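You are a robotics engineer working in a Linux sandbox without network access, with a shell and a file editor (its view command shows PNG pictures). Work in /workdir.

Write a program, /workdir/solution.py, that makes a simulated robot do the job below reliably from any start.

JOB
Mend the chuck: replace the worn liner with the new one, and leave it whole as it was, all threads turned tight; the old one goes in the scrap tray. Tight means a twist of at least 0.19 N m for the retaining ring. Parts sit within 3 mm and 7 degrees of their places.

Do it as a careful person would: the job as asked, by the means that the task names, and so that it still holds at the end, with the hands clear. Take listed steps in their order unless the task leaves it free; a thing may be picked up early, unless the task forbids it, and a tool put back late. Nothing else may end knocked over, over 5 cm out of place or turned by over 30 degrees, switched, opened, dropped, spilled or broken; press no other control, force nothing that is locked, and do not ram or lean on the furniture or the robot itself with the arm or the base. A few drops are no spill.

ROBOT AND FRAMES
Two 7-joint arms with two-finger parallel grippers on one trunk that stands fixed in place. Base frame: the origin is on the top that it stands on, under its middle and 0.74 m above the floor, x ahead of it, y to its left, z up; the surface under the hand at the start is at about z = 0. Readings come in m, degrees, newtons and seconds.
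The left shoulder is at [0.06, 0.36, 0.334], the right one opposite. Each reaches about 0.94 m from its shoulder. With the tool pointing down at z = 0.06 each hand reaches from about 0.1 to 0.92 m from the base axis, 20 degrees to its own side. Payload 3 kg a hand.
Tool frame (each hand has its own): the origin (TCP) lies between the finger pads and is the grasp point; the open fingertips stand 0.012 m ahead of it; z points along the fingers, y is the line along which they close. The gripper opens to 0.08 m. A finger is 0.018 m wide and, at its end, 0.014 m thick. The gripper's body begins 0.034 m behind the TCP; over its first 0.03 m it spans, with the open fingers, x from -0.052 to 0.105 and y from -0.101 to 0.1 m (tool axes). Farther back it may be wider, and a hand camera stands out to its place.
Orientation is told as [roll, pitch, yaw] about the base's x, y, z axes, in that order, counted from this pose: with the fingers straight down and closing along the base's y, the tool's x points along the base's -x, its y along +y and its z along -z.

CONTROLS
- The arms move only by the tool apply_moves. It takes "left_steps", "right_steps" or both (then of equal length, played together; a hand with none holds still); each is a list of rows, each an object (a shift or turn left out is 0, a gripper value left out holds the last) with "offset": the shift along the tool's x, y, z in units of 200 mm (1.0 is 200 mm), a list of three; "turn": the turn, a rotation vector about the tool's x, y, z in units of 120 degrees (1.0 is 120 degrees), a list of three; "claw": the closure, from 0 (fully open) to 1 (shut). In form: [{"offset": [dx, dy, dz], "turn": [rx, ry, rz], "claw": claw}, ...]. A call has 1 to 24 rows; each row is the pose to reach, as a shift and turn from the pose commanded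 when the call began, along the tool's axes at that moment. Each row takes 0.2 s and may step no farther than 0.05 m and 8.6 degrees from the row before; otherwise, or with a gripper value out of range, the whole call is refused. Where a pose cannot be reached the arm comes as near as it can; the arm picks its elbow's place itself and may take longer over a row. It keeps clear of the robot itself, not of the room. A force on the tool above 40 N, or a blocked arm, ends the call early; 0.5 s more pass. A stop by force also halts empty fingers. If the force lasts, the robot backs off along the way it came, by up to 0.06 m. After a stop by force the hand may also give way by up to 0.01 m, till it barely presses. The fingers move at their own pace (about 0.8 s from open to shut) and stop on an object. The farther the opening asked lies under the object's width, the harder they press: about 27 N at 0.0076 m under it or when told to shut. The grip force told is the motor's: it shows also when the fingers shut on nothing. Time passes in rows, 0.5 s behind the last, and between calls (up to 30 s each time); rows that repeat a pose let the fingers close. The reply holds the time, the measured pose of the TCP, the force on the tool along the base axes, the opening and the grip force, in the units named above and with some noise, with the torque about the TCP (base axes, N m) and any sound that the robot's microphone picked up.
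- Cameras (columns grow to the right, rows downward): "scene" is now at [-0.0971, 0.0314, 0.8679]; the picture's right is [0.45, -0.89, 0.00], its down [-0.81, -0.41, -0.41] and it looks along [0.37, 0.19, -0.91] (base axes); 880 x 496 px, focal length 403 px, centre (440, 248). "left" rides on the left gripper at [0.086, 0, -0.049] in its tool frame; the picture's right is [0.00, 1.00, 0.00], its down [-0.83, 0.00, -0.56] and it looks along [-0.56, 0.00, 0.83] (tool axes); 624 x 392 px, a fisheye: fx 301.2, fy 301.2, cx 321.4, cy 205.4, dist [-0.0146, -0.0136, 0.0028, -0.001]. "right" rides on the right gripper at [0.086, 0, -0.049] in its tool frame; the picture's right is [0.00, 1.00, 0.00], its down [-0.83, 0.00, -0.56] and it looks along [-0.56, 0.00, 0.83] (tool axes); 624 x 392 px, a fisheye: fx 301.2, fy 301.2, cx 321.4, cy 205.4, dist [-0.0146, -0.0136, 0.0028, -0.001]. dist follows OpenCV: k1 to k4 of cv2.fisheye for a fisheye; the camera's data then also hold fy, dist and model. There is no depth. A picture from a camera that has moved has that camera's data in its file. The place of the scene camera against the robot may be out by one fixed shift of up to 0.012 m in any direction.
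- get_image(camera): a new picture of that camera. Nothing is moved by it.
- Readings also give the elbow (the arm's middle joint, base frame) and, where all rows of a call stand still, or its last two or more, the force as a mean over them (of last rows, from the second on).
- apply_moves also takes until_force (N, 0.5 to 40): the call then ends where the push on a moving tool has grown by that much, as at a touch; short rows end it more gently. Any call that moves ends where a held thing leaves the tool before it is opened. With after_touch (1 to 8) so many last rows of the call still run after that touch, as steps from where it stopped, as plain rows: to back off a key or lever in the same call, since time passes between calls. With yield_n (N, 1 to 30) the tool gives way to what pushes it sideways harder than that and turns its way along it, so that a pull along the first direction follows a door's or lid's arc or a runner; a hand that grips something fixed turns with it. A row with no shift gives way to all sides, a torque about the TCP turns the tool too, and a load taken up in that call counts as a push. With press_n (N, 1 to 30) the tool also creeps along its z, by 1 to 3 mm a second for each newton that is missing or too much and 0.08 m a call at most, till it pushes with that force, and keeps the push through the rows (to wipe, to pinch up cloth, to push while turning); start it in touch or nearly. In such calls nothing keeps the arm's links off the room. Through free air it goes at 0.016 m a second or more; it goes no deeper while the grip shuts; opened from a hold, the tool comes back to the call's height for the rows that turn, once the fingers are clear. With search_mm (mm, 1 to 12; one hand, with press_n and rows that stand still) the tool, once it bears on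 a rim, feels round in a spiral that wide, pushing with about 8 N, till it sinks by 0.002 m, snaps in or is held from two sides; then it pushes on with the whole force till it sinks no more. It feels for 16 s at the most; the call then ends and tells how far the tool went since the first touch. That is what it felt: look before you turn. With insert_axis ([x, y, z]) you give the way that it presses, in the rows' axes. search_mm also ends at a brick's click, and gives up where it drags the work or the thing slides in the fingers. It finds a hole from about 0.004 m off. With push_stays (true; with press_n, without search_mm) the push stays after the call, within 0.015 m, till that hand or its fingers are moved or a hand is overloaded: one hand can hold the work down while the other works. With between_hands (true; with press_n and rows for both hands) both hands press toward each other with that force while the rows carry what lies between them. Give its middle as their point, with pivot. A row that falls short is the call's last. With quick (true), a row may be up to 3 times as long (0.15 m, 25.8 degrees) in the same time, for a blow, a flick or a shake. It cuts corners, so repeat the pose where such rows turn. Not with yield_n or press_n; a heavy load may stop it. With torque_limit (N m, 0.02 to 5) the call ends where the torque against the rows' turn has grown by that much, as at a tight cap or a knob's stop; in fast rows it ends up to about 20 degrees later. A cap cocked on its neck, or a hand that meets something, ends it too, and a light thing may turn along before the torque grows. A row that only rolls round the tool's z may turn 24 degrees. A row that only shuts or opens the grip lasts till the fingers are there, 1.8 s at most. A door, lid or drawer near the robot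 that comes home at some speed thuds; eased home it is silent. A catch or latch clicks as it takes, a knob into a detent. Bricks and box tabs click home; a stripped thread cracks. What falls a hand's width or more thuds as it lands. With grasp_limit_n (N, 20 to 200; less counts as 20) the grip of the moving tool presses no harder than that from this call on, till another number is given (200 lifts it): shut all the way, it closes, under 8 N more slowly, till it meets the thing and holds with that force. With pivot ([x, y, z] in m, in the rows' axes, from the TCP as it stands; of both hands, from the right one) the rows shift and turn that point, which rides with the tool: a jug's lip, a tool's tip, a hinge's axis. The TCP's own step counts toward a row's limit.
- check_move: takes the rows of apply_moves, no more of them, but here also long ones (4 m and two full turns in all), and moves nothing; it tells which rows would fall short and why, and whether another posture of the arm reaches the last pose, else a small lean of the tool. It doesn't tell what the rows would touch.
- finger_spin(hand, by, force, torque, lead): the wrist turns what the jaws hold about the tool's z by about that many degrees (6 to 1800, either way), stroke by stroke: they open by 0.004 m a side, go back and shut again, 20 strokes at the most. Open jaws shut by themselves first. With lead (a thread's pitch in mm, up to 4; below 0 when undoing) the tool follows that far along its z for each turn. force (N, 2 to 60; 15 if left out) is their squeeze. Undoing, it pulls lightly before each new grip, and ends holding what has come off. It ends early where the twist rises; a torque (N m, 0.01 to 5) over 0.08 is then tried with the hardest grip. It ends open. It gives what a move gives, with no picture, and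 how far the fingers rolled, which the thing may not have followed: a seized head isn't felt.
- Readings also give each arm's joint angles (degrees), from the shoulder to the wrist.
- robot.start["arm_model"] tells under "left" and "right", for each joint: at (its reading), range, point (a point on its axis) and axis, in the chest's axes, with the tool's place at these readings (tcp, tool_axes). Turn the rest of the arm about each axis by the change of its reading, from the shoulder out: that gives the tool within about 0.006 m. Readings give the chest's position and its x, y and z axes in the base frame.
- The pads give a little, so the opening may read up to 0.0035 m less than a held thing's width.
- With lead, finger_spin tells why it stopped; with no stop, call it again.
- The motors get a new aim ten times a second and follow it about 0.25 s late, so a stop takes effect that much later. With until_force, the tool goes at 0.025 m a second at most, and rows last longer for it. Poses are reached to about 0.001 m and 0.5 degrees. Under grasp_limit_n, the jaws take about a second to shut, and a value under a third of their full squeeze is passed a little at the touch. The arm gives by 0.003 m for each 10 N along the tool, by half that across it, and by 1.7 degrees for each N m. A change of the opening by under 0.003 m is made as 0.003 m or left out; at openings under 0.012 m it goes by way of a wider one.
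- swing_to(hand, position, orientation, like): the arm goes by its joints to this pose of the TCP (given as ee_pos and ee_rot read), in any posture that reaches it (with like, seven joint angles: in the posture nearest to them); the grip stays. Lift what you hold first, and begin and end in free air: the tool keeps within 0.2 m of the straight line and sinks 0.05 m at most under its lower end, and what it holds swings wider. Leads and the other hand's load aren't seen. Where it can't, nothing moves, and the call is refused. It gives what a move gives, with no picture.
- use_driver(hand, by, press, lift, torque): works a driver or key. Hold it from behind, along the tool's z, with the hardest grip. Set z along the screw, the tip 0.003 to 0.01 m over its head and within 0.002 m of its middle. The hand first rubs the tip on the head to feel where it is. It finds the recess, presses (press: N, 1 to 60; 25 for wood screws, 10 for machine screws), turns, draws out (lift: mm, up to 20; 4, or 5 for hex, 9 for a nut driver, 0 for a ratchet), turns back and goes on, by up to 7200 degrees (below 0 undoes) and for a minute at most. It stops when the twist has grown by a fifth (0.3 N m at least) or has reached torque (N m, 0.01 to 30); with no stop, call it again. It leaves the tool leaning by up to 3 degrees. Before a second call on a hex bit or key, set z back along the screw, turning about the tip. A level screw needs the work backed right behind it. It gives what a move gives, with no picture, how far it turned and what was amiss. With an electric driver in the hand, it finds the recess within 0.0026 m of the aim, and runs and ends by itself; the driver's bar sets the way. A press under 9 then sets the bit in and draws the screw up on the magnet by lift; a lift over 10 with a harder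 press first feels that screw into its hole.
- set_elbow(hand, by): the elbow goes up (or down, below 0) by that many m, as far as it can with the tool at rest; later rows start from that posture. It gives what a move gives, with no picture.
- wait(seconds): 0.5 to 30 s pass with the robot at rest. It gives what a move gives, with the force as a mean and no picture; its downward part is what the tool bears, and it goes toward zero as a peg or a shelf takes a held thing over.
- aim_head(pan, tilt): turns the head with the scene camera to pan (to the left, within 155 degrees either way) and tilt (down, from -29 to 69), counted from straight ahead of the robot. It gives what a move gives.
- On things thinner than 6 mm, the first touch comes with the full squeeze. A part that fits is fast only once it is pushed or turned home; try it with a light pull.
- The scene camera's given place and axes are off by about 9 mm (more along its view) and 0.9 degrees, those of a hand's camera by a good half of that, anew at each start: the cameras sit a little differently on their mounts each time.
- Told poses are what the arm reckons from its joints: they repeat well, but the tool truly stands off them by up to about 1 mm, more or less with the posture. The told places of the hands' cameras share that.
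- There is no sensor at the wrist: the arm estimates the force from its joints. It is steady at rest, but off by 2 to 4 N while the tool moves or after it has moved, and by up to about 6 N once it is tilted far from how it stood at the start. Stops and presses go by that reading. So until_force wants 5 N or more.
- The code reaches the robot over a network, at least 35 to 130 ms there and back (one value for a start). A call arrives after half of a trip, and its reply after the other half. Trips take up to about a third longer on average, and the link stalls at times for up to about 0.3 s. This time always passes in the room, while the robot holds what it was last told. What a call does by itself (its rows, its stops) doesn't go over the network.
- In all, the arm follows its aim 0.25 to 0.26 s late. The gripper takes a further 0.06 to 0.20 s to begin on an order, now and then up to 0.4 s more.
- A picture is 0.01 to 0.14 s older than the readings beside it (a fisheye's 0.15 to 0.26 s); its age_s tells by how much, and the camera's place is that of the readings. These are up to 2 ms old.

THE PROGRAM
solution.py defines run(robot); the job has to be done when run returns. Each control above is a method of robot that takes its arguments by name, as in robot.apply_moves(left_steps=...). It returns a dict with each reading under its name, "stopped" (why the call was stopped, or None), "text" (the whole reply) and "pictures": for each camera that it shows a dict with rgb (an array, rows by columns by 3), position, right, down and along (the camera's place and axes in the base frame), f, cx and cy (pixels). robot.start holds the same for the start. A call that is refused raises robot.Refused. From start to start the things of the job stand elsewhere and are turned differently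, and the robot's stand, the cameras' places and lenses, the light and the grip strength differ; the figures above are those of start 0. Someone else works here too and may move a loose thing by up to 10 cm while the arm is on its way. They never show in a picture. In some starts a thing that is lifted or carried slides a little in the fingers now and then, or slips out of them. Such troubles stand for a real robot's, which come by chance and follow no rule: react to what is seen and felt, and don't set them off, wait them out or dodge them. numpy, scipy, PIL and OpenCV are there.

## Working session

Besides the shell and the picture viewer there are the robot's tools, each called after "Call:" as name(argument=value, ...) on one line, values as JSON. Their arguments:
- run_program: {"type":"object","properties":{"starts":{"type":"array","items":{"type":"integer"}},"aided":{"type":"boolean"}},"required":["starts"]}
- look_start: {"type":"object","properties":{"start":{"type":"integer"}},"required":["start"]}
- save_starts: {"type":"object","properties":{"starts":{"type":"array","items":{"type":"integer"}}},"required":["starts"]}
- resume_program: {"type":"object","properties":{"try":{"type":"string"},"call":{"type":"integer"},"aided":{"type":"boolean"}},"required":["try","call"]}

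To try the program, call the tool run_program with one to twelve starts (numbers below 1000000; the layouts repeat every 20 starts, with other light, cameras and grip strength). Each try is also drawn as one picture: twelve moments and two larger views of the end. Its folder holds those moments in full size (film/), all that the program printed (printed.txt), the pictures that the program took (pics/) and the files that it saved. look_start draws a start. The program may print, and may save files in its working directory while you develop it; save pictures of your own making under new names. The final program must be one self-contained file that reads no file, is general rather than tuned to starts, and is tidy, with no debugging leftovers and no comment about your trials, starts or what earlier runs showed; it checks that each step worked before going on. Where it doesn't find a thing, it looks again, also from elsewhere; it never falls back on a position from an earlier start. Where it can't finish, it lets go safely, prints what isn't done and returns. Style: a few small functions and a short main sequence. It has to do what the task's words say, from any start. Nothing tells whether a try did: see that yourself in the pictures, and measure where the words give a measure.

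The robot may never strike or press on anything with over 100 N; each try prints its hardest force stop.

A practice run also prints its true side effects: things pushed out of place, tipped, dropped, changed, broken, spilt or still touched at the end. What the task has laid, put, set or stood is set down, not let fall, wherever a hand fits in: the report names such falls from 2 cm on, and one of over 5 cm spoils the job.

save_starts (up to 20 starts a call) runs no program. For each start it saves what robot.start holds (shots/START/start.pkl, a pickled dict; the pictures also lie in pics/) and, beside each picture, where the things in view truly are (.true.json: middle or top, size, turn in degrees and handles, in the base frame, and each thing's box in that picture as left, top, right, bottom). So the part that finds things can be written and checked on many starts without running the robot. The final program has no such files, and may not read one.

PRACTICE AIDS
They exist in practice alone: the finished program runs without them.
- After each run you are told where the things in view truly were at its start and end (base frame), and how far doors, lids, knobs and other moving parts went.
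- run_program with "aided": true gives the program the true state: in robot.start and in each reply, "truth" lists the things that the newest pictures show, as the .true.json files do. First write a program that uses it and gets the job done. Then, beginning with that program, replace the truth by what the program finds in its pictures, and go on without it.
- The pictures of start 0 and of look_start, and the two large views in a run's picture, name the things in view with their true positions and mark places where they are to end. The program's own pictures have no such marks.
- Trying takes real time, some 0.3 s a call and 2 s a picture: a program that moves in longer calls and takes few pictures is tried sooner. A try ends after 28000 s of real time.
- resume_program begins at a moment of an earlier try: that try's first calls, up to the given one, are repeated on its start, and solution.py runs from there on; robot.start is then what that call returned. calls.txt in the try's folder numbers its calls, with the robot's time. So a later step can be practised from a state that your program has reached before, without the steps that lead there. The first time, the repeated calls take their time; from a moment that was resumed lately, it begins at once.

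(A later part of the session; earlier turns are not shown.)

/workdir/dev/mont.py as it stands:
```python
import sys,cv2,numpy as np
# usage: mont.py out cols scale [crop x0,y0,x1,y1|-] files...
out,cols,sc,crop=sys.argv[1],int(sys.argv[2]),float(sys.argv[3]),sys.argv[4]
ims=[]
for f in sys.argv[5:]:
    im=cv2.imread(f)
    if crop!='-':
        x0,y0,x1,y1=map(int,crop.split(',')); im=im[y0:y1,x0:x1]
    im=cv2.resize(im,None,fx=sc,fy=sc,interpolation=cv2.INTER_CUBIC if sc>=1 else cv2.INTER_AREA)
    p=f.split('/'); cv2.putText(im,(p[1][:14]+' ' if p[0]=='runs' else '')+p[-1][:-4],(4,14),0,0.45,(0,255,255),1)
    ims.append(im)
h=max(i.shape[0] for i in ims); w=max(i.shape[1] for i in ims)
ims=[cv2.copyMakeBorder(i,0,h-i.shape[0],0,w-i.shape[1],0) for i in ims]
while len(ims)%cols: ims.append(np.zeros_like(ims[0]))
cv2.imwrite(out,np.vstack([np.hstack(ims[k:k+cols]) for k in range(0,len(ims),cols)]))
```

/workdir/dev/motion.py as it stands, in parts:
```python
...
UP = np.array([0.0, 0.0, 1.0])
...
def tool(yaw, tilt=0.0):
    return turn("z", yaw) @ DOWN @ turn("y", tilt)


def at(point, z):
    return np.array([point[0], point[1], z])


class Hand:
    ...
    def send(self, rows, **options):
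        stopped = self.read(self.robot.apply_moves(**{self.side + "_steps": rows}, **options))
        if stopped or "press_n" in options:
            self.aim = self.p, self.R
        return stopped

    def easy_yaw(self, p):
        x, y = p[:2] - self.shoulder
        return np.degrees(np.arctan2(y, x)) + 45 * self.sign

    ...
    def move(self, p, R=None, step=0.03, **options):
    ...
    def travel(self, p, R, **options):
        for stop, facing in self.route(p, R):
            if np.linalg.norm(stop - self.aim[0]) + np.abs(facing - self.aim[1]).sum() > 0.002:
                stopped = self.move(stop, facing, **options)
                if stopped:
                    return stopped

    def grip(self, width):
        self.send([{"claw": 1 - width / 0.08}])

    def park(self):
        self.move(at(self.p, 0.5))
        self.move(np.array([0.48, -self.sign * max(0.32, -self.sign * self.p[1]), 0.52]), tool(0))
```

```bash
cd /workdir && cat > dev/logger.py <<'E'

# ---- dev logger
import pickle as _pk, json as _js
_run = run
class _Log:
    def __init__(s, robot):
        s._r = robot; s._f = open('log.txt', 'w'); s.start = robot.start; s.Refused = robot.Refused; s._n = 0; s._k = 0; s._last = robot.start
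    def __getattr__(s, name):
        f = getattr(s._r, name)
        def call(**kw):
            r = f(**kw); s._n += 1
            side = 'left' if ('left_steps' in kw or kw.get('hand') == 'left') else 'right'
            rows = kw.get(side + '_steps'); o = {k: v for k, v in kw.items() if not k.endswith('_steps')}
            line = '%d %s %s %s' % (s._n, name[:5], side[0], o or '')
            if rows: line += ' n%d d%s w%s %s' % (len(rows), np.round(np.array(rows[-1].get('offset', [0] * 3)) * 200, 1), np.round(np.array(rows[-1].get('turn', [0] * 3)) * 120), 'claw %.2f' % rows[-1]['claw'] if 'claw' in rows[-1] else '')
            if side + '_ee_pos' in r:
                s._last = r
                line += ' | t%.0f %s %s op %.4f F%s q%s' % (r['t'], r[side + '_ee_pos'], r[side + '_ee_rot'], r[side + '_opening'], np.round(r[side + '_ft_force']).astype(int), np.round(r[side + '_joint angles']).astype(int))
            if name == 'get_image':
                s._k += 1
                pic = dict(r['pictures'][kw['camera']])
                _pk.dump(dict(pic=pic, cam=kw['camera'], truth=r.get('truth'), last={k: v for k, v in s._last.items() if k not in ('pictures', 'text', 'truth')}), open('shot%03d.pkl' % s._n, 'wb'))
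                if r.get('truth'): line += ' ' + ' '.join('%s%s y%s t%s' % (x['name'][:3], x['centre'], x['yaw'], x['tilt']) for x in r['truth'] if x['name'] in ('new liner', 'worn liner', 'retaining ring'))
            else:
                line += ' ' + ' / '.join(l[:230] for l in r['text'].split('\n') if not l.startswith(('left_', 'right_', 'chest', 'head', 't:')) and 'joints allow' not in l)
            s._f.write(line + '\n'); s._f.flush()
            return r
        return call
def run(robot):
    _run(_Log(robot))
E
cat dev/motion.py dev/e13.py dev/logger.py > solution.py
```

```text
(no output)
```

Call:
run_program(starts=[4,5], aided=true)

```text
start 4: the program ran to its end; ended at 145 s after 81 calls; force stops 4, the hardest at 40 N; side effects: none; picture: runs/021_start4/film.png
truly, at the start (base frame, m): new liner middle [0.365, -0.089, 0.013], turned 85.0 degrees; retaining ring middle [0.28, -0.04, 0.077], turned -90.0 degrees; worn liner middle [0.28, -0.04, 0.073], turned -90.0 degrees; scrap tray top [0.185, 0.154, 0.004], turned -77.0 degrees; leaflet middle [0.551, 0.02, 0.133], turned -93.0 degrees
truly, at the end (base frame, m): new liner middle [0.365, -0.089, 0.013], turned 85.0 degrees; retaining ring middle [0.28, -0.172, 0.015], turned -11.0 degrees; worn liner middle [0.28, -0.04, 0.073], turned -90.0 degrees; scrap tray top [0.185, 0.154, 0.004], turned -77.0 degrees; leaflet middle [0.551, 0.02, 0.133], turned -93.0 degrees; scrap tray middle [0.185, 0.154, 0.014], turned -77.0 degrees
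strokes 7
spot [ 0.28   -0.17    0.0175] gap 0.025
  held retaining ring [0.8 0.  3. ] tilt 1 op 0.0548
  laid retaining ring z 0.0689 [0.28, -0.172, 0.015] 0
pull stop: stopped in row 1 (right hand): the force on the tool changed [] op 0.0496 z 0.0519 t 136.3
carry worn liner stop: stopped in row 1 (right hand): the force on the tool passed  [] op 0.0496 z 0.052 t 137.0
!! SLIPPED worn liner hand [ 0.2797 -0.0395  0.16  ] now [0.28, -0.04, 0.073] 0 [0.06, 0.086]

start 5: the program ran to its end; ended at 244 s after 130 calls; force stops 3, the hardest at 40 N; side effects: none; picture: runs/021_start5/film.png
truly, at the start (base frame, m): new liner middle [0.326, -0.04, 0.013], turned 93.0 degrees; retaining ring middle [0.28, -0.14, 0.077], turned -90.0 degrees; worn liner middle [0.28, -0.14, 0.073], turned -90.0 degrees; scrap tray top [0.13, -0.102, 0.004], turned -103.0 degrees; leaflet middle [0.526, -0.238, 0.133], turned -109.0 degrees; serviced bin middle [0.582, -0.68, 0.038], turned -92.0 degrees
truly, at the end (base frame, m): new liner middle [0.28, -0.14, 0.073], turned 30.0 degrees; retaining ring middle [0.28, -0.14, 0.083], turned 157.0 degrees; worn liner middle [0.13, -0.102, 0.017], turned -31.0 degrees; scrap tray top [0.13, -0.102, 0.004], turned -103.0 degrees; scrap tray middle [0.13, -0.102, 0.014], turned -103.0 degrees; leaflet middle [0.526, -0.238, 0.133], turned -109.0 degrees
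strokes 8
spot [ 0.4    -0.09    0.0175] gap 0.012
  held retaining ring [0.7 0.2 3.5] tilt 0 op 0.055
  laid retaining ring z 0.0184 [0.399, -0.09, 0.015] 0
  held worn liner [ 0.9 -0.2 15.3] tilt 1 op 0.0235
  laid worn liner z 0.0321 [0.13, -0.102, 0.017] 0
  picked new liner gap 0.000 None op 0.0233
  held new liner [ 1.8 -1.  15.1] tilt 0 op 0.0233
  fit new liner 0.1008 -> 0.0884 stopped in row 2 (right hand): it sank and bears a
  laid new liner z 0.0884 [0.28, -0.14, 0.073] 0
  picked retaining ring gap 0.012 None op 0.055
  held retaining ring [0.2 0.  3.1] tilt 0 op 0.055
  fit retaining ring 0.0862 -> 0.0861 
  spin 11.0 1 the force on the tool passed its limit at 40 N (th 0.0853
end [0.068, 0.097] 157.0
```

```bash
cd /workdir && sed -n '7,14p;60,75p' runs/021_start4/log.txt | cut -c1-330; echo; grep -n "40 N" runs/021_start5/log.txt | cut -c1-400; sed -n '121,127p' runs/021_start5/log.txt | cut -c1-330
```

```text
7 apply r  n13 d[  0.  -0. 380.] w[0. 0. 0.]  | t14 [0.2798, -0.0409, 0.14] [-0.2, -0.1, 10.5] op 0.0800 F[-2  0  3] q[-13 -14  74 157  27  29  26] 
8 get_i r {'camera': 'right'} new[0.365, -0.089, 0.013] y85.0 t0 ret[0.28, -0.04, 0.077] y-90.0 t0 wor[0.28, -0.04, 0.073] y-90.0 t0
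9 apply r  n3 d[ 0.  0. 61.] w[0. 0. 0.]  | t15 [0.28, -0.0401, 0.079] [-0.1, -0.1, 10.5] op 0.0800 F[-1  0  2] q[-64 -14 128 156  37  19  19] 
10 apply r  n1 d[0 0 0] w[0 0 0] claw 1.00 | t17 [0.28, -0.0399, 0.0787] [-0.1, -0.1, 10.5] op 0.0548 F[-3 -2  3] q[-64 -15 128 156  37  19  19] 
11 apply r  n20 d[ 0.   0.  -0.9] w[  -0.   -0. -157.]  | t21 [0.2795, -0.0399, 0.0794] [0.0, -0.2, 167.4] op 0.0548 F[0 0 3] q[ -81  -10  142  157   23   16 -128] 
12 apply r  n3 d[ 0.   0.  -0.1] w[  0.   0. -23.]  | t22 [0.2795, -0.04, 0.0795] [0.0, -0.1, -169.3] op 0.0548 F[-1  1  2] q[ -85  -10  145  157   20   16 -150] 
13 apply r {'until_force': 8} n4 d[ 0.  0. -8.] w[0. 0. 0.]  | t23 [0.2795, -0.04, 0.0795] [0.0, -0.1, -169.4] op 0.0548 F[-3 -5  7] q[ -85  -10  145  157   20   16 -150] stopped in row 1 (right hand): the force on the tool changed by as much as was asked; the commanded pose now lies on the row's line, as far along as the tool g
14 apply r  n1 d[ 0.5  0.1 -0.5] w[0. 0. 0.]  | t24 [0.2795, -0.04, 0.0795] [0.0, -0.1, -169.4] op 0.0548 F[-2  6  2] q[ -85  -10  145  157   20   16 -150] 
60 apply r  n3 d[ 0.   0.  -0.1] w[ -0.  -0. -23.]  | t120 [0.2796, -0.0401, 0.0852] [0.1, 0.3, -169.3] op 0.0548 F[-4  0  2] q[ -71  -10  133  157   24   17 -152] 
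61 apply r {'until_force': 8} n4 d[ 0.  0. -8.] w[ 0.  0. -0.]  | t122 [0.2802, -0.0403, 0.0939] [0.1, 0.5, -169.6] op 0.0548 F[0 1 0] q[ -68   -8  128  158   18   18 -148] 
62 apply r  n2 d[  0.   0. -26.] w[-0.  0. -0.]  | t123 [0.2803, -0.0404, 0.1205] [0.1, 0.5, -169.6] op 0.0548 F[-1  1  0] q[ -63    2  117  159   -6   22 -131] 
63 apply r  n13 d[-23.7 127.8   0. ] w[ -0.  -0. 100.]  | t126 [0.2799, -0.1703, 0.1204] [-0.3, 0.1, 90.0] op 0.0548 F[0 1 1] q[-103   20  132  174  -38   24  -24] 
64 apply r  n5 d[-0. -0. 85.] w[-0.  0. -0.]  | t127 [0.281, -0.1702, 0.073] [-0.3, 0.2, 90.1] op 0.0548 F[-3  1 -1] q[-72   3 106 174 -22   7 -34] right hand out of reach, approached as far as the arm can: row 3 (row 3: joint 4 at its end (1 is at the shoulder); short by 0.003 m and 0.0 degrees)
65 get_i r {'camera': 'right'} new[0.365, -0.089, 0.013] y85.0 t0 ret[0.281, -0.171, 0.07] y-11.0 t1 wor[0.28, -0.04, 0.073] y-90.0 t0
66 apply r {'until_force': 5} n11 d[-0. -0. 30.] w[0. 0. 0.]  | t129 [0.2803, -0.1704, 0.0689] [-0.2, 0.2, 90.2] op 0.0548 F[-2  2  1] q[-43   2  78 174 -20   6 -36] right hand out of reach, approached as far as the arm can: row 3 (row 3: the arm would meet the robot's body; short by 0.004 m and 0.0 degrees)
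67 apply r  n1 d[0 0 0] w[0 0 0] claw 0.06 | t130 [0.2804, -0.1704, 0.0677] [-0.2, 0.1, 89.7] op 0.0748 F[-1  3  1] q[-36   2  70 174 -21   6 -35] 
68 apply r  n5 d[   0.4   -0.4 -135. ] w[0. 0. 0.]  | t130 [0.2804, -0.1705, 0.0687] [-0.2, 0.2, 89.6] op 0.0748 F[0 2 2] q[-42   2  77 174 -19   6 -36] right hand out of reach, approached as far as the arm can: row 1 (row 1: joint 4 at its end (1 is at the shoulder); short by 0.026 m and 0.0 degrees)
69 get_i r {'camera': 'right'} new[0.365, -0.089, 0.013] y85.0 t0 ret[0.28, -0.172, 0.015] y-11.0 t0 wor[0.28, -0.04, 0.073] y-90.0 t0
70 apply r  n5 d[-130.4    0.4    0. ] w[ -0.  -0. -30.]  | t132 [0.2802, -0.0396, 0.068] [0.0, 0.3, 119.9] op 0.0748 F[0 1 1] q[ -4  18  50 154 -46  20 -31] 
71 apply r  n1 d[0 0 0] w[0 0 0] claw 0.38 | t133 [0.28, -0.0398, 0.0688] [-0.1, 0.3, 119.8] op 0.0499 F[-2 -1  2] q[ -4  18  50 154 -46  20 -31] 
72 apply r  n6 d[-0.  -0.  51.5] w[0. 0. 0.]  | t134 [0.2802, -0.0398, 0.0519] [0.0, 0.3, 119.8] op 0.0502 F[-3  0  4] q[  1  21  44 153 -52  19 -26] stops so far: 1, the hardest at 40 N / stopped in row 4 (right hand): the force on the tool passed its limit at 40 N (the readings are from after the stop); the commanded pose is n
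73 apply r  n1 d[0 0 0] w[0 0 0] claw 1.00 | t135 [0.28, -0.0399, 0.0519] [0.2, 0.5, 119.5] op 0.0496 F[-4 -2  2] q[  1  21  44 153 -52  19 -26] stops so far: 2, the hardest at 40 N / stopped in row 1 (right hand): the force on the tool passed its limit at 40 N (the readings are from after the stop); the commanded pose is now th
74 apply r {'until_force': 20} n15 d[  0.6   0.3 -58.1] w[0. 0. 0.]  | t136 [0.2799, -0.0399, 0.0519] [0.0, 0.4, 119.2] op 0.0496 F[-2  2  1] q[  1  21  44 153 -52  19 -26] stops so far: 2, the hardest at 40 N / stopped in row 1 (right hand): the force on the tool changed by as much as was asked; the commanded pose now lies on t
75 apply r  n4 d[  0.4  -0.  -63.1] w[-0.  0. -0.]  | t137 [0.2799, -0.0398, 0.052] [0.0, 0.4, 118.9] op 0.0496 F[-1  2  5] q[  1  21  44 153 -52  19 -26] stops so far: 3, the hardest at 40 N / stopped in row 1 (right hand): the force on the tool passed its limit at 40 N (the readings are from after the stop); the commanded pose

27:27 apply r  n20 d[ 0.  -0.  -0.9] w[   0.   -0. -157.]  | t52 [0.2802, -0.1399, 0.082] [0.0, 0.5, 40.2] op 0.0557 F[-4 -1 15] q[-17  -3  67 171  16  12  -6] stops so far: 1, the hardest at 40 N / stopped in row 7 (right hand): the force on the tool passed its limit at 40 N (the readings are from after the stop); the commanded pose is now the measured one
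28:28 apply r {'until_force': 8} n4 d[ 0.1  0.  -8. ] w[ 0. -0.  0.]  | t53 [0.2805, -0.1396, 0.082] [0.0, 0.0, 40.2] op 0.0557 F[-6 -2 17] q[-17  -3  67 171  16  11  -6] stops so far: 1, the hardest at 40 N / stopped in row 1 (right hand): the force on the tool changed by as much as was asked; the commanded pose now lies on the row's line, as far along as the tool got
29:29 apply r  n18 d[0.6 0.  0. ] w[  -0.   -0. -140.]  | t58 [0.2788, -0.1399, 0.0823] [0.0, -0.3, -180.0] op 0.0550 F[-5 -2  1] q[   1   -2   47  171   10   11 -142] stops so far: 1, the hardest at 40 N
30:30 apply r  n1 d[0 0 0] w[0 0 0] claw 0.12 | t59 [0.2789, -0.1399, 0.0822] [0.0, -0.3, -179.9] op 0.0698 F[ 1 -1  0] q[   1   -2   47  171   10   11 -142] stops so far: 1, the hardest at 40 N
31:31 apply r  n20 d[0. 0. 0.] w[  0.   0. 157.]  | t64 [0.2797, -0.1399, 0.0819] [0.2, 0.1, 23.1] op 0.0698 F[1 0 0] q[-10  -3  59 171  14  11  12] stops so far: 1, the hardest at 40 N
32:32 apply r  n3 d[0. 0. 0.] w[ 0.  0. 23.]  | t65 [0.2795, -0.1401, 0.0819] [0.2, 0.1, -0.3] op 0.0698 F[ 1 -1  1] q[-18  -3  68 171  18  11  33] stops so far: 1, the hardest at 40 N
33:33 apply r  n1 d[0 0 0] w[0 0 0] claw 1.00 | t66 [0.2796, -0.1397, 0.0819] [0.1, 0.1, -0.2] op 0.0550 F[ 6  3 -8] q[-18  -3  68 171  18  11  33] stops so far: 1, the hardest at 40 N
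34:34 apply r  n20 d[ 0.   0.  -0.9] w[  -0.   -0. -157.]  | t71 [0.2805, -0.1402, 0.0831] [0.0, -0.1, 156.5] op 0.0550 F[ 1 -3  5] q[   4   -2   44  171   10   11 -118] stops so far: 1, the hardest at 40 N
35:35 apply r  n3 d[ 0.   0.  -0.1] w[  0.   0. -23.]  | t72 [0.2806, -0.1399, 0.0832] [0.0, -0.2, 180.0] op 0.0550 F[ 7 -1  0] q[   6   -2   41  171    9   11 -141] stops so far: 1, the hardest at 40 N
36:36 apply r {'until_force': 8} n4 d[ 0.  0. -8.] w[0. 0. 0.]  | t73 [0.2805, -0.1399, 0.0832] [0.0, -0.2, 180.0] op 0.0550 F[0 0 2] q[   6   -2   41  171    9   11 -141] stops so far: 1, the hardest at 40 N / stopped in row 1 (right hand): the force on the tool changed by as much as was asked; the commanded pose now lies on the row's line, as far along as the tool got
37:37 apply r  n1 d[-0.5  0.1  0.2] w[ 0.  0. -0.]  | t74 [0.2805, -0.1399, 0.0833] [0.0, -0.2, 179.8] op 0.0550 F[ 8  0 -2] q[   6   -2   41  171    9   11 -141] stops so far: 1, the hardest at 40 N
38:38 apply r  n1 d[0 0 0] w[0 0 0] claw 0.12 | t76 [0.2805, -0.1399, 0.0832] [0.0, -0.3, 179.9] op 0.0698 F[2 0 0] q[   6   -2   41  171    9   11 -142] stops so far: 1, the hardest at 40 N
39:39 apply r  n20 d[0. 0. 0.] w[  0.   0. 157.]  | t80 [0.2792, -0.1405, 0.0829] [0.1, 0.2, 23.2] op 0.0698 F[ 1 -1  1] q[ -6  -3  55 171  14  11  12] stops so far: 1, the hardest at 40 N
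40:40 apply r  n3 d[0. 0. 0.] w[-0.  0. 23.]  | t81 [0.2796, -0.1405, 0.0835] [0.1, 0.1, -0.2] op 0.0698 F[ 3 -1  0] q[ -8  -3  57 171  16  11  34] stops so far: 1, the hardest at 40 N
41:41 apply r  n1 d[0 0 0] w[0 0 0] claw 1.00 | t83 [0.2795, -0.1399, 0.0835] [0.0, 0.1, -0.1] op 0.0550 F[ 7  1 -5] q[ -8  -3  58 171  15  11  35] stops so far: 1, the hardest at 40 N
42:42 apply r  n20 d[-0.   0.  -0.9] w[  -0.   -0. -157.]  | t88 [0.2808, -0.1401, 0.0841] [0.0, 0.0, 156.1] op 0.0550 F[ 8 -2 -3] q[  11   -3   36  171    8   11 -117] stops so far: 1, the hardest at 40 N
43:43 apply r  n3 d[-0.   0.  -0.1] w[  0.   0. -23.]  | t89 [0.2808, -0.1398, 0.0842] [0.0, 0.1, 179.7] op 0.0550 F[ 8  2 -3] q[  14   -3   33  171    7   11 -140] stops so far: 1, the hardest at 40 N
44:44 apply r {'until_force': 8} n4 d[-0.  0. -8.] w[0. 0. 0.]  | t90 [0.2808, -0.1398, 0.0842] [0.0, 0.2, 179.9] op 0.0550 F[ 2 -1  0] q[  14   -3   34  171    7   11 -140] stops so far: 1, the hardest at 40 N / stopped in row 2 (right hand): the force on the tool changed by as much as was asked; the commanded pose now lies on the row's line, as far along as the tool got
45:45 apply r  n1 d[-0.8  0.2  0.2] w[ 0. -0. -0.]  | t91 [0.2807, -0.1398, 0.0843] [-0.1, 0.0, 179.8] op 0.0550 F[11  1 -2] q[  14   -3   33  171    8   11 -140] stops so far: 1, the hardest at 40 N
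46:46 apply r  n1 d[0 0 0] w[0 0 0] claw 0.12 | t92 [0.2808, -0.1398, 0.0842] [0.0, -0.1, 179.8] op 0.0698 F[ 0 -2  0] q[  14   -2   33  171    8   11 -140] stops so far: 1, the hardest at 40 N
47:47 apply r  n20 d[0. 0. 0.] w[ -0.  -0. 157.]  | t97 [0.2779, -0.1404, 0.0847] [0.2, 0.1, 23.3] op 0.0698 F[ 1 -1  0] q[  2  -3  47 171  14  11  12] stops so far: 1, the hardest at 40 N
48:48 apply r  n3 d[0. 0. 0.] w[ 0. -0. 23.]  | t98 [0.2793, -0.1403, 0.0846] [0.2, 0.4, -0.2] op 0.0698 F[ 1 -1  1] q[  0  -3  49 171  15  12  34] stops so far: 1, the hardest at 40 N
49:49 apply r  n1 d[0 0 0] w[0 0 0] claw 1.00 | t100 [0.2791, -0.1397, 0.0848] [0.2, 0.3, 0.0] op 0.0550 F[2 3 1] q[  0  -3  49 171  15  11  35] stops so far: 1, the hardest at 40 N
50:50 apply r  n20 d[ 0.  -0.  -0.9] w[   0.   -0. -157.]  | t105 [0.2812, -0.1403, 0.0855] [0.0, -0.2, 156.5] op 0.0550 F[ 6 -1  4] q[  17   -3   30  171    8   11 -117] stops so far: 1, the hardest at 40 N
51:51 apply r  n3 d[ 0.  -0.  -0.1] w[ -0.   0. -23.]  | t106 [0.2812, -0.1399, 0.0857] [0.0, -0.1, 179.9] op 0.0550 F[ 8 -1  2] q[  20   -3   27  171    7   11 -140] stops so far: 1, the hardest at 40 N
52:52 apply r {'until_force': 8} n4 d[ 0. -0. -8.] w[0. 0. 0.]  | t107 [0.2812, -0.1399, 0.0857] [0.0, -0.1, 180.0] op 0.0550 F[ 7  2 -4] q[  20   -3   27  171    7   11 -140] stops so far: 1, the hardest at 40 N / stopped in row 2 (right hand): the force on the tool changed by as much as was asked; the commanded pose now lies on the row's line, as far along as the tool got
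53:53 apply r  n1 d[-1.2  0.1  0.7] w[-0.  0.  0.]  | t108 [0.2812, -0.1399, 0.0857] [0.0, 0.0, 179.9] op 0.0550 F[10  2  1] q[  20   -3   27  171    7   11 -140] stops so far: 1, the hardest at 40 N
54:54 apply r  n1 d[0 0 0] w[0 0 0] claw 0.12 | t109 [0.2812, -0.1399, 0.0857] [0.0, 0.1, 179.9] op 0.0698 F[ 1 -1  1] q[  20   -3   27  171    6   11 -140] stops so far: 1, the hardest at 40 N
55:55 apply r  n20 d[0. 0. 0.] w[ -0.  -0. 157.]  | t114 [0.2773, -0.1404, 0.0856] [0.4, 0.1, 23.2] op 0.0698 F[ 1 -1  0] q[  7  -4  42 172  14  11  12] stops so far: 1, the hardest at 40 N
56:56 apply r  n3 d[0. 0. 0.] w[ 0. -0. 23.]  | t115 [0.2773, -0.1405, 0.0857] [-0.1, 0.3, 0.0] op 0.0698 F[ 0 -1  0] q[  4  -4  45 172  14  12  36] stops so far: 1, the hardest at 40 N
57:57 apply r  n1 d[0 0 0] w[0 0 0] claw 1.00 | t117 [0.277, -0.1398, 0.0856] [0.0, 0.3, 0.2] op 0.0550 F[-2  0 -1] q[  5  -4  45 171  14  12  35] stops so far: 1, the hardest at 40 N
58:58 apply r  n20 d[ 0.   0.  -0.9] w[   0.   -0. -157.]  | t121 [0.2818, -0.1411, 0.087] [-0.3, 0.2, 156.2] op 0.0550 F[18 -6  2] q[  22   -3   25  172    6   11 -116] stops so far: 1, the hardest at 40 N
59:59 apply r  n3 d[ 0.   0.  -0.1] w[ -0.  -0. -23.]  | t122 [0.2822, -0.1401, 0.0873] [-0.4, 0.5, 179.7] op 0.0550 F[16 -1  1] q[  24   -3   22  172    6   11 -139] stops so far: 1, the hardest at 40 N
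60:60 apply r {'until_force': 8} n4 d[ 0.  0. -8.] w[0. 0. 0.]  | t124 [0.282, -0.1402, 0.0876] [-0.3, 0.3, 179.7] op 0.0550 F[ 2  0 -2] q[  24   -3   22  172    6   11 -139] stops so far: 1, the hardest at 40 N / stopped in row 3 (right hand): the force on the tool changed by as much as was asked; the commanded pose now lies on the row's line, as far along as the tool got
61:61 apply r  n1 d[-2.  -0.2  1.6] w[-0. -0. -0.]  | t124 [0.282, -0.1397, 0.0867] [-0.1, 0.0, -180.0] op 0.0550 F[ 9 -2 -1] q[  24   -3   22  171    6   11 -139] stops so far: 1, the hardest at 40 N
62:62 apply r  n1 d[0 0 0] w[0 0 0] claw 0.12 | t126 [0.2821, -0.1397, 0.0865] [-0.1, 0.0, -180.0] op 0.0698 F[1 0 1] q[  24   -3   22  171    6   11 -139] stops so far: 1, the hardest at 40 N
63:63 apply r  n20 d[0. 0. 0.] w[ -0.   0. 157.]  | t131 [0.2793, -0.1402, 0.0864] [-0.3, 0.0, 23.3] op 0.0698 F[ 1 -2  1] q[ 11  -4  38 171   9  12  16] stops so far: 1, the hardest at 40 N
64:64 apply r  n3 d[0. 0. 0.] w[-0. -0. 23.]  | t132 [0.2801, -0.1404, 0.0865] [-0.3, 0.0, 0.0] op 0.0698 F[ 1 -1  1] q[  8  -4  40 171  10  12  38] stops so far: 1, the hardest at 40 N
65:65 apply r  n1 d[0 0 0] w[0 0 0] claw 1.00 | t134 [0.2798, -0.14, 0.0864] [-0.3, 0.0, 0.1] op 0.0550 F[1 0 1] q[  8  -4  40 171  10  12  38] stops so far: 1, the hardest at 40 N
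66:66 apply r  n20 d[-0.   0.  -0.9] w[  -0.    0. -157.]  | t139 [0.2797, -0.1399, 0.0865] [-0.1, 0.0, 156.9] op 0.0550 F[ 1 -1  0] q[  26   -3   21  172    6   11 -116] stops so far: 1, the hardest at 40 N
67:67 apply r  n3 d[-0.   0.  -0.1] w[  0.  -0. -23.]  | t140 [0.2799, -0.1402, 0.0865] [-0.2, 0.0, -179.8] op 0.0550 F[ 1 -1  1] q[  28   -3   18  172    6   11 -139] stops so far: 1, the hardest at 40 N
68:68 apply r {'until_force': 8} n4 d[-0.  0. -8.] w[0. 0. 0.]  | t141 [0.2795, -0.1402, 0.0954] [-0.2, 0.0, -180.0] op 0.0550 F[ 2 -1 -1] q[  29   -6   18  172    8   14 -141] stops so far: 1, the hardest at 40 N
69:69 apply r  n2 d[ -0.   0. -25.] w[0. 0. 0.]  | t142 [0.2796, -0.1397, 0.1206] [-0.2, -0.1, -180.0] op 0.0550 F[ 1 -1 -2] q[  31  -12   17  172   11   20 -142] stops so far: 1, the hardest at 40 N
70:70 apply r  n20 d[ 96. -40.   0.] w[  0.  -0. 156.]  | t147 [0.3759, -0.1, 0.1207] [0.0, -0.1, 24.3] op 0.0550 F[ 0 -2 -2] q[ 11   2  28 155  -2  23  17] stops so far: 1, the hardest at 40 N
71:71 apply r  n5 d[-26.   -0.6  -0. ] w[-0.  0. 39.]  | t148 [0.4, -0.09, 0.12] [-0.2, 0.0, -14.6] op 0.0550 F[ 2  0 -1] q[ 14   6  24 150  -6  25  57] stops so far: 1, the hardest at 40 N
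72:72 apply r  n5 d[ 0. -0. 85.] w[0. 0. 0.]  | t150 [0.3996, -0.0904, 0.0355] [-0.1, 0.0, -14.8] op 0.0550 F[ 2 -1  0] q[ 17  22  16 147 -26  14  73] stops so far: 1, the hardest at 40 N
74:74 apply r {'until_force': 5} n11 d[ 0. -0. 30.] w[0. 0. 0.]  | t153 [0.3994, -0.0897, 0.0184] [-0.2, 0.0, -14.7] op 0.0550 F[ 1 -2 -1] q[ 20  25  13 146 -29  12  75] stops so far: 1, the hardest at 40 N / stopped in row 8 (right hand): the force on the tool changed by as much as was asked; the commanded pose now lies on the row's line, as far along as the tool got
75:75 apply r  n1 d[0 0 0] w[0 0 0] claw 0.06 | t154 [0.3994, -0.0896, 0.0184] [-0.2, 0.0, -14.8] op 0.0749 F[ 1 -2  0] q[ 20  25  13 146 -29  12  75] stops so far: 1, the hardest at 40 N
76:76 apply r  n5 d[   0.    -0.3 -121.6] w[ 0. -0. -0.]  | t155 [0.3996, -0.0902, 0.1399] [-0.1, 0.0, -14.8] op 0.0749 F[ 1 -1  0] q[  7   2  31 150  -2  28  55] stops so far: 1, the hardest at 40 N
78:78 apply r  n10 d[102.7 -79.    0.3] w[ -0.  -0. -75.]  | t158 [0.2797, -0.1395, 0.1397] [-0.1, -0.3, 59.7] op 0.0749 F[1 0 0] q[ 26 -18  24 172  17  25 -26] stops so far: 1, the hardest at 40 N
79:79 apply r  n1 d[0 0 0] w[0 0 0] claw 0.38 | t159 [0.2797, -0.1398, 0.1396] [-0.1, -0.3, 59.6] op 0.0499 F[1 0 0] q[ 26 -18  24 172  17  26 -26] stops so far: 1, the hardest at 40 N
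80:80 apply r  n6 d[-0.   0.  51.5] w[ 0. -0. -0.]  | t161 [0.2801, -0.1393, 0.0885] [-0.1, -0.2, 59.6] op 0.0499 F[ 0 -1  1] q[ 21  -4  27 172   8  12 -20] stops so far: 1, the hardest at 40 N
81:81 apply r  n1 d[0 0 0] w[0 0 0] claw 1.00 | t162 [0.2801, -0.1394, 0.0884] [-0.1, -0.2, 59.6] op 0.0235 F[ 0 -1  1] q[ 21  -4  27 172   8  12 -20] stops so far: 1, the hardest at 40 N
82:82 apply r {'until_force': 20} n6 d[  0.   -0.  -21.5] w[ 0. -0. -0.]  | t164 [0.2802, -0.1398, 0.1098] [-0.1, -0.3, 59.6] op 0.0235 F[ 0 -1  1] q[ 24 -10  25 172  14  17 -24] stops so far: 1, the hardest at 40 N
83:83 apply r  n1 d[ 0. -0. -5.] w[-0. -0. -0.]  | t165 [0.2801, -0.1398, 0.1147] [0.0, -0.2, 59.6] op 0.0235 F[ 0 -1  1] q[ 25 -11  25 172  15  19 -24] stops so far: 1, the hardest at 40 N
84:84 apply r  n8 d[ 42.1 148.9  -0. ] w[ -0.  -0. -60.]  | t167 [0.1303, -0.1014, 0.1146] [-0.2, -0.1, 119.5] op 0.0233 F[ 0 -2  0] q[ 22 -40  77 174  70  42 -89] stops so far: 1, the hardest at 40 N
85:85 apply r  n3 d[-0. -0. 40.] w[ 0. -0.  0.]  | t168 [0.1303, -0.1004, 0.0753] [-0.3, -0.2, 119.4] op 0.0235 F[ 0 -1  1] q[  5 -30  94 171  79  30 -96] stops so far: 1, the hardest at 40 N
87:87 apply r  n1 d[-0. -0. 25.] w[ 0.  0. -0.]  | t170 [0.1302, -0.1007, 0.0502] [-0.2, -0.2, 119.4] op 0.0235 F[ 0 -2  1] q[  -9  -30  110  168   88   28 -104] stops so far: 1, the hardest at 40 N
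88:88 apply r {'until_force': 5} n11 d[-0. -0. 30.] w[0. 0. 0.]  | t173 [0.1311, -0.1011, 0.0321] [-0.2, -0.1, 119.3] op 0.0235 F[ 0 -2  1] q[   3  -64  110  167  104   60 -103] stops so far: 1, the hardest at 40 N / stopped in row 8 (right hand): the force on the tool changed by as much as was asked; the commanded pose now lies on the row's line, as far along as the tool got
89:89 apply r  n1 d[0 0 0] w[0 0 0] claw 0.38 | t174 [0.1302, -0.101, 0.0319] [-0.2, -0.1, 119.3] op 0.0504 F[ 0 -1  0] q[   3  -64  110  167  104   60 -102] stops so far: 1, the hardest at 40 N
90:90 apply r  n4 d[  -0.7    0.4 -107.9] w[ 0.  0. -0.]  | t175 [0.1301, -0.1011, 0.1402] [-0.3, -0.2, 119.4] op 0.0504 F[1 0 1] q[ 20 -67  80 173  77  69 -92] stops so far: 1, the hardest at 40 N
92:92 apply r  n7 d[  42.6 -200.6    0.6] w[-0.  0. -4.]  | t178 [0.3255, -0.0389, 0.1398] [0.6, 0.0, 123.1] op 0.0504 F[ 1 -1  0] q[ -36  -55   92  147   70   61 -120] stops so far: 1, the hardest at 40 N
95:95 apply r  n1 d[0 0 0] w[0 0 0] claw 0.31 | t179 [0.325, -0.0391, 0.1398] [0.0, -0.3, 123.1] op 0.0552 F[ 1 -1  0] q[ -35  -55   92  147   70   60 -120] stops so far: 1, the hardest at 40 N
96:96 apply r  n3 d[ 0.  0. 76.] w[ 0. -0.  0.]  | t180 [0.3248, -0.0392, 0.0638] [0.1, -0.2, 123.1] op 0.0552 F[ 0 -1  0] q[ -46  -53  108  145   79   50 -124] stops so far: 1, the hardest at 40 N
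98:98 apply r {'until_force': 8} n8 d[ 0.  0. 35.] w[ 0.  0. -0.]  | t182 [0.3248, -0.0389, 0.0284] [0.1, -0.2, 123.1] op 0.0552 F[ 1 -1  1] q[ -52  -54  116  143   84   47 -127] stops so far: 1, the hardest at 40 N
99:99 apply r  n1 d[0 0 0] w[0 0 0] claw 1.00 | t184 [0.3247, -0.039, 0.0285] [0.1, -0.2, 123.1] op 0.0233 F[ 1 -1  0] q[ -52  -54  116  143   84   47 -127] stops so far: 1, the hardest at 40 N
100:100 apply r  n5 d[ -0.  -0. -89.] w[0. 0. 0.]  | t186 [0.3247, -0.0385, 0.1176] [0.2, -0.2, 123.1] op 0.0233 F[ 1 -2 -1] q[ -39  -48   97  147   70   53 -119] stops so far: 1, the hardest at 40 N
101:101 apply r  n8 d[58.8 93.  -0. ] w[-0.  0. 63.]  | t188 [0.2798, -0.139, 0.1179] [0.0, -0.1, 60.5] op 0.0233 F[ 0 -1  0] q[-22 -55  87 165  77  57 -65] stops so far: 1, the hardest at 40 N
102:102 apply r  n1 d[ 0. -0.  6.] w[-0. -0.  0.]  | t189 [0.279, -0.139, 0.1111] [0.0, -0.1, 60.1] op 0.0233 F[-1 -1  0] q[-24 -54  89 165  79  56 -65] stops so far: 1, the hardest at 40 N
104:104 apply r {'until_force': 5} n12 d[ 0. -0. 35.] w[0. 0. 0.]  | t191 [0.2797, -0.1385, 0.1008] [0.0, -0.1, 60.1] op 0.0233 F[ 1 -1  1] q[-26 -54  92 164  81  55 -66] stops so far: 1, the hardest at 40 N / stopped in row 6 (right hand): the force on the tool changed by as much as was asked; the commanded pose now lies on the row's line, as far along as the tool got
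105:105 apply r {'press_n': 6, 'search_mm': 3} n2 d[0 0 0] w[0 0 0]  | t194 [0.2803, -0.1387, 0.0884] [0.2, -0.3, 60.6] op 0.0233 F[ 0 -1  1] q[-28 -53  95 164  84  53 -69] the right tool went since the first touch: [0.0002, 0.0, -0.012] / stops so far: 1, the hardest at 40 N / stopped in row 2 (right hand): it sank and bears again, or is held from two sides; the commanded pose is now the measured
106:106 apply r {'until_force': 5} n11 d[ 0.2 -0.1 30. ] w[ 0.  0. -0.]  | t195 [0.2804, -0.1387, 0.0884] [0.2, -0.3, 60.5] op 0.0233 F[ 0 -1  1] q[-28 -52  95 164  84  53 -69] stops so far: 1, the hardest at 40 N / stopped in row 2 (right hand): the force on the tool changed by as much as was asked; the commanded pose now lies on the row's line, as far along as the tool got
107:107 apply r  n1 d[0 0 0] w[0 0 0] claw 0.38 | t197 [0.2804, -0.1387, 0.0884] [0.2, -0.3, 60.5] op 0.0504 F[ 0 -1  1] q[-28 -52  96 164  84  53 -69] stops so far: 1, the hardest at 40 N
108:108 apply r  n2 d[ -0.3   0.2 -51.6] w[-0.  0.  0.]  | t198 [0.2804, -0.1392, 0.1402] [0.2, -0.4, 60.6] op 0.0504 F[ 1 -1  0] q[-19 -56  81 166  72  59 -63] stops so far: 1, the hardest at 40 N
110:110 apply r  n10 d[-100.8  -79.2    0.3] w[ 0.  0. 76.]  | t201 [0.399, -0.0896, 0.14] [0.1, 0.2, -15.3] op 0.0504 F[ 0 -2  1] q[-50 -56  93 144  70  61   7] stops so far: 1, the hardest at 40 N
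113:113 apply r  n1 d[0 0 0] w[0 0 0] claw 0.06 | t202 [0.3989, -0.0895, 0.1401] [0.2, 0.2, -15.1] op 0.0754 F[ 0 -2  1] q[-50 -56  93 144  70  61   7] stops so far: 1, the hardest at 40 N
114:114 apply r  n3 d[-0.  -0.  87.5] w[-0. -0.  0.]  | t203 [0.399, -0.0903, 0.0524] [0.0, 0.0, -15.0] op 0.0754 F[ 1 -2  0] q[-62 -53 112 142  80  49   2] stops so far: 1, the hardest at 40 N
116:116 apply r {'until_force': 8} n8 d[-0. -0. 35.] w[ 0.  0. -0.]  | t206 [0.3991, -0.0901, 0.0175] [0.1, -0.1, -15.0] op 0.0754 F[1 0 0] q[-67 -55 119 139  84  46   0] stops so far: 1, the hardest at 40 N
117:117 apply r  n1 d[0 0 0] w[0 0 0] claw 1.00 | t208 [0.3991, -0.0901, 0.0177] [0.0, -0.1, -15.0] op 0.0550 F[1 0 0] q[-67 -55 118 139  84  46   0] stops so far: 1, the hardest at 40 N
118:118 apply r  n6 d[   0.     0.  -102.5] w[0. 0. 0.]  | t210 [0.398, -0.0901, 0.1202] [0.0, -0.1, -15.0] op 0.0550 F[ 1  0 -2] q[-54 -47  99 144  67  52   8] stops so far: 1, the hardest at 40 N
119:119 apply r  n14 d[102.  -79.1   0. ] w[   0.   -0. -105.]  | t213 [0.2798, -0.1397, 0.1196] [-0.1, 0.1, 89.8] op 0.0550 F[ 0 -1 -2] q[-17 -32  78 167  60  36 -85] stops so far: 1, the hardest at 40 N
120:120 apply r  n1 d[-0.  0.  8.] w[0. 0. 0.]  | t214 [0.28, -0.1398, 0.1121] [-0.1, 0.1, 89.8] op 0.0550 F[ 0  0 -1] q[-19 -30  81 167  61  34 -86] stops so far: 1, the hardest at 40 N
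122:122 apply r {'until_force': 5} n12 d[-0.  0. 35.] w[0. 0. 0.]  | t216 [0.2799, -0.1399, 0.0862] [-0.1, 0.0, 89.7] op 0.0550 F[ 4  0 -6] q[-32 -23  94 166  63  26 -88] stops so far: 2, the hardest at 40 N / stopped in row 11 (right hand): the force on the tool passed its limit at 40 N (the readings are from after the stop); the commanded pose is now the measured one
123:123 apply r {'press_n': 6, 'search_mm': 3} n2 d[0 0 0] w[0 0 0]  | t234 [0.2803, -0.1405, 0.0861] [0.8, 0.5, 92.8] op 0.0550 F[-4  8 -2] q[-32 -20  93 166  58  25 -88] the right tool went since the first touch: [0.0004, -0.0007, 0.0003] / stops so far: 2, the hardest at 40 N
124:124 apply r  n1 d[0 0 0] w[0 0 0] claw 0.12 | t235 [0.2802, -0.1406, 0.0865] [0.8, 0.5, 92.8] op 0.0698 F[ 1 -1  1] q[-32 -20  92 166  58  25 -88] stops so far: 2, the hardest at 40 N
125:125 apply r  n1 d[-0.5  0.3  1.1] w[ 0. -0. -0.]  | t236 [0.2822, -0.1423, 0.0857] [0.4, 0.7, 92.8] op 0.0698 F[ 2 -1  1] q[-33 -20  94 166  58  24 -88] stops so far: 2, the hardest at 40 N
126:126 finge r {'hand': 'right', 'by': 1500, 'lead': 2, 'torque': 0.35, 'force': 25} | t240 [0.2793, -0.1422, 0.0853] [0.3, 0.8, 77.8] op 0.0550 F[4 0 1] q[-32 -23  94 166  61  26 -75] stops so far: 3, the hardest at 40 N / stopped: the force on the tool passed its limit at 40 N (the readings are from after the stop); the commanded pose is now the measured one / fingers rolled: 11.0 / strokes: 1
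127:127 apply r  n1 d[0 0 0] w[0 0 0] claw 0.00 | t241 [0.2794, -0.1422, 0.0853] [0.3, 0.9, 77.9] op 0.0799 F[ 2 -1  1] q[-32 -23  94 166  61  26 -75] stops so far: 3, the hardest at 40 N
128:128 apply r  n2 d[ -1.5   0.1 -54.7] w[0. 0. 0.]  | t242 [0.2801, -0.1402, 0.1407] [0.3, 0.8, 77.9] op 0.0799 F[ 1 -1  0] q[-12 -36  71 167  56  42 -71] stops so far: 3, the hardest at 40 N
130:130 apply r  n6 d[   2.4    0.7 -160. ] w[0. 0. 0.]  | t244 [0.2799, -0.1404, 0.3005] [0.2, 0.8, 77.9] op 0.0799 F[ 0 -1  0] q[ -4 -58  45 158  38  75 -66] stops so far: 3, the hardest at 40 N
121 get_i r {'camera': 'right'} new[0.28, -0.14, 0.073] y30.0 t0 ret[0.28, -0.14, 0.109] y169.0 t0 wor[0.13, -0.102, 0.017] y-31.0 t0
122 apply r {'until_force': 5} n12 d[-0.  0. 35.] w[0. 0. 0.]  | t216 [0.2799, -0.1399, 0.0862] [-0.1, 0.0, 89.7] op 0.0550 F[ 4  0 -6] q[-32 -23  94 166  63  26 -88] stops so far: 2, the hardest at 40 N / stopped in row 11 (right hand): the force on the tool passed its limit at 40 N (the readings are from after the stop); the c
123 apply r {'press_n': 6, 'search_mm': 3} n2 d[0 0 0] w[0 0 0]  | t234 [0.2803, -0.1405, 0.0861] [0.8, 0.5, 92.8] op 0.0550 F[-4  8 -2] q[-32 -20  93 166  58  25 -88] the right tool went since the first touch: [0.0004, -0.0007, 0.0003] / stops so far: 2, the hardest at 40 N
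124 apply r  n1 d[0 0 0] w[0 0 0] claw 0.12 | t235 [0.2802, -0.1406, 0.0865] [0.8, 0.5, 92.8] op 0.0698 F[ 1 -1  1] q[-32 -20  92 166  58  25 -88] stops so far: 2, the hardest at 40 N
125 apply r  n1 d[-0.5  0.3  1.1] w[ 0. -0. -0.]  | t236 [0.2822, -0.1423, 0.0857] [0.4, 0.7, 92.8] op 0.0698 F[ 2 -1  1] q[-33 -20  94 166  58  24 -88] stops so far: 2, the hardest at 40 N
126 finge r {'hand': 'right', 'by': 1500, 'lead': 2, 'torque': 0.35, 'force': 25} | t240 [0.2793, -0.1422, 0.0853] [0.3, 0.8, 77.8] op 0.0550 F[4 0 1] q[-32 -23  94 166  61  26 -75] stops so far: 3, the hardest at 40 N / stopped: the force on the tool passed its limit at 40 N (the readings are from after the stop); the commanded
127 apply r  n1 d[0 0 0] w[0 0 0] claw 0.00 | t241 [0.2794, -0.1422, 0.0853] [0.3, 0.9, 77.9] op 0.0799 F[ 2 -1  1] q[-32 -23  94 166  61  26 -75] stops so far: 3, the hardest at 40 N
```

```bash
cd /workdir
sed -i "s/and 'joints allow' not in l)/and 'joints allow' not in l and 'stops so far' not in l)/; s/l\[:230\]/l.replace('the force on the tool', 'F').replace('stopped in row', 'STOP').split('; the commanded')[0][:130]/" dev/logger.py
ls runs/019_start0/pics | tr '\n' ' '; python3 dev/mont.py view/a.png 3 1 - $(ls runs/019_start0/pics/*right.png | sed -n '2p;4p;7p;8p;14p;15p')
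```

```text
000_left.json 000_left.png 000_right.json 000_right.png 000_scene.json 000_scene.png 006_scene.json 006_scene.png 010_right.json 010_right.png 074_right.json 074_right.png 079_right.json 079_right.png 090_right.json 090_right.png 095_right.json 095_right.png 098_right.json 098_right.png 102_right.json 102_right.png 109_right.json 109_right.png 116_right.json 116_right.png 119_right.json 119_right.png 123_right.json 123_right.png 132_right.json 132_right.png 133_scene.json 133_scene.png 
```

View /workdir/view/a.png

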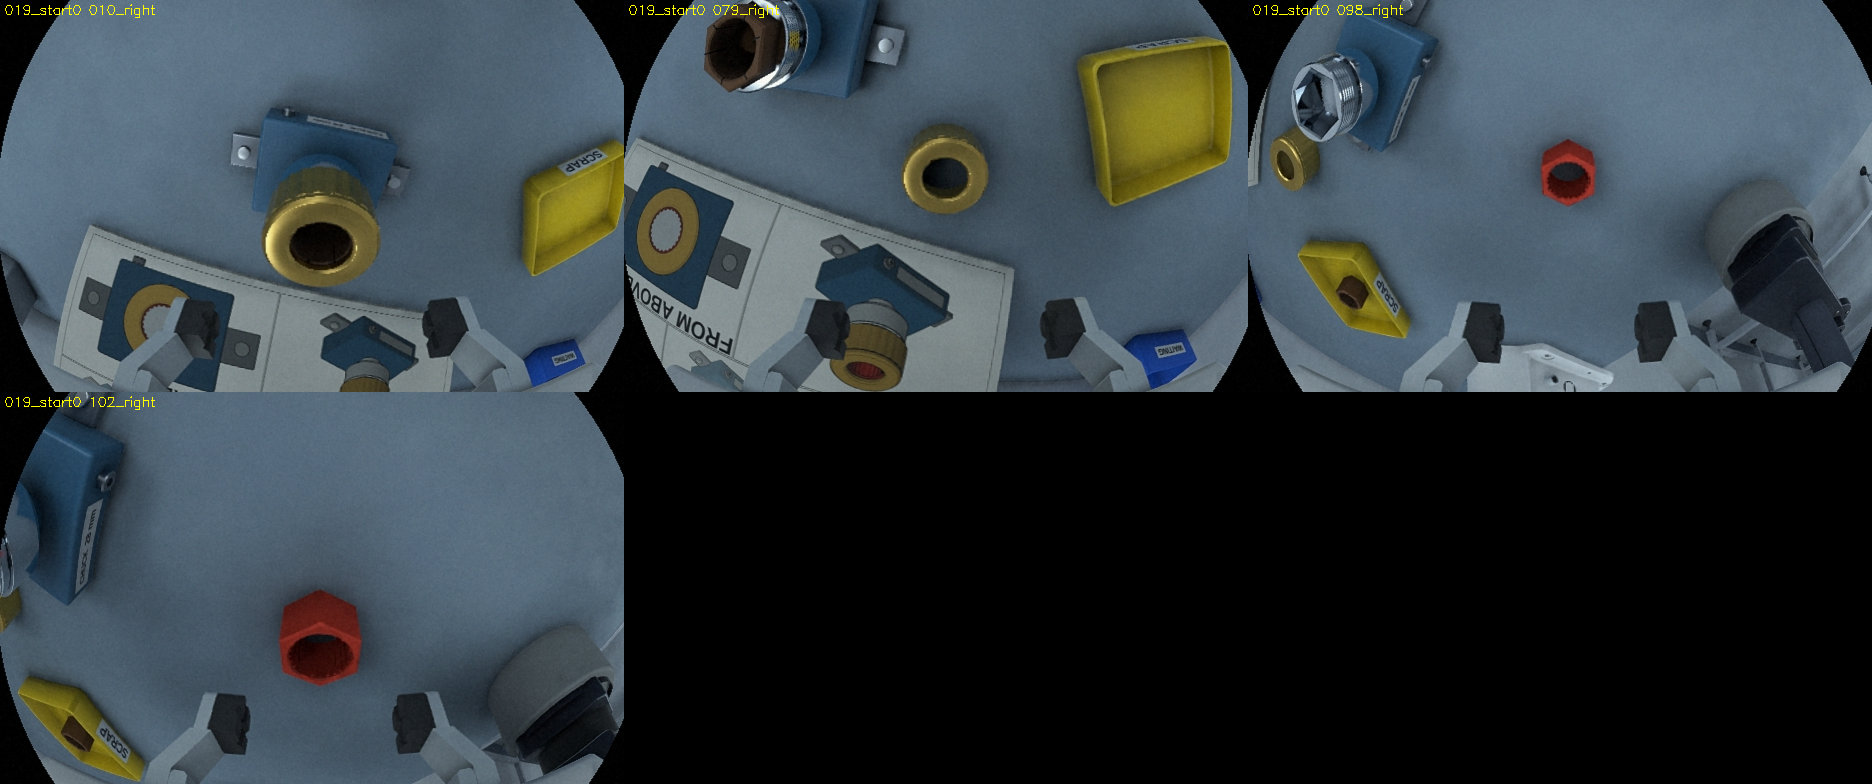

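```bash
cd /workdir && cat > dev/e15.py <<'E'
def truth(r, name):
    return [x for x in r['truth'] if x['name'] == name][0]
def run(robot):
    right, left = Hand(robot, 'right'), Hand(robot, 'left')
    left.park(); right.park()
    robot.aim_head(pan=0, tilt=66)
    r = robot.get_image(camera='scene')
    n = np.array(truth(r, 'new liner')['centre']); c = np.array(truth(r, 'retaining ring')['centre']); t = [x for x in r['truth'] if x['name'] == 'scrap tray'][0]
    t = np.array(t.get('centre') or t['top'])
    rad = lambda h, p: np.linalg.norm(p[:2] - h.shoulder)
    hands = sorted((left, right), key=lambda h: rad(h, c))
    for h in hands:
        e = h.easy_yaw(c)
        for rel in (-110, 0, 110):
            h.travel(at(c, 0.15), tool(e + rel)); robot.get_image(camera=h.side)
        for p in (n, t):
            if rad(h, p) > 0.36 and min(rad(left, p), rad(right, p)) > 0.2:
                h.travel(at(p, 0.13), tool(h.easy_yaw(p))); robot.get_image(camera=h.side)
        if h is hands[0]: h.move(at(c, 0.15)); h.park()
    h.travel(at(c, 0.15), tool(e - 90))
    for k in range(9):
        h.move(at(c, 0.079 + 0.001 * k), tool(e - 90)); h.grip(0)
        h.aim = h.aim[0] + UP * 0.001, tool(e + 90)
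        h.send([{'turn': [0, 0, -15 * j / 120], 'offset': [0, 0, -0.001 * j / 12 / 0.2]} for j in range(1, 13)])
        if not h.move(h.aim[0] + UP * 0.008, step=0.002, until_force=8): break
        h.move(at(c, 0.080 + 0.001 * k), tool(e + 90)); h.grip(0.07)
        h.aim = h.aim[0], tool(e - 90)
        h.send([{'turn': [0, 0, 20 * j / 120]} for j in range(1, 10)])
    spots = [c + 0.125 * np.array([np.cos(a), np.sin(a), 0]) for a in np.radians(range(90, 271, 15))]
    spot = max([s for s in spots if rad(h, s) > 0.38], key=lambda s: min(np.linalg.norm((s - n)[:2]) - 0.02, np.linalg.norm((s - t)[:2]) - 0.08))
    y = np.degrees(np.arctan2(*(spot - c)[1::-1])) + 180
    h.travel(at(spot, 0.03), tool(y)); h.move(at(spot, 0.01), step=0.003, until_force=5); h.grip(0.08); h.move(at(spot, 0.11)); robot.get_image(camera=h.side)
    for rel in (-110, 0, 110):
        h.travel(at(c, 0.15), tool(e + rel)); robot.get_image(camera=h.side)
    h.park(); robot.get_image(camera='scene')
    print(h.side, k + 1)
E
cat dev/motion.py dev/e15.py dev/logger.py > solution.py
```

```text
(no output)
```

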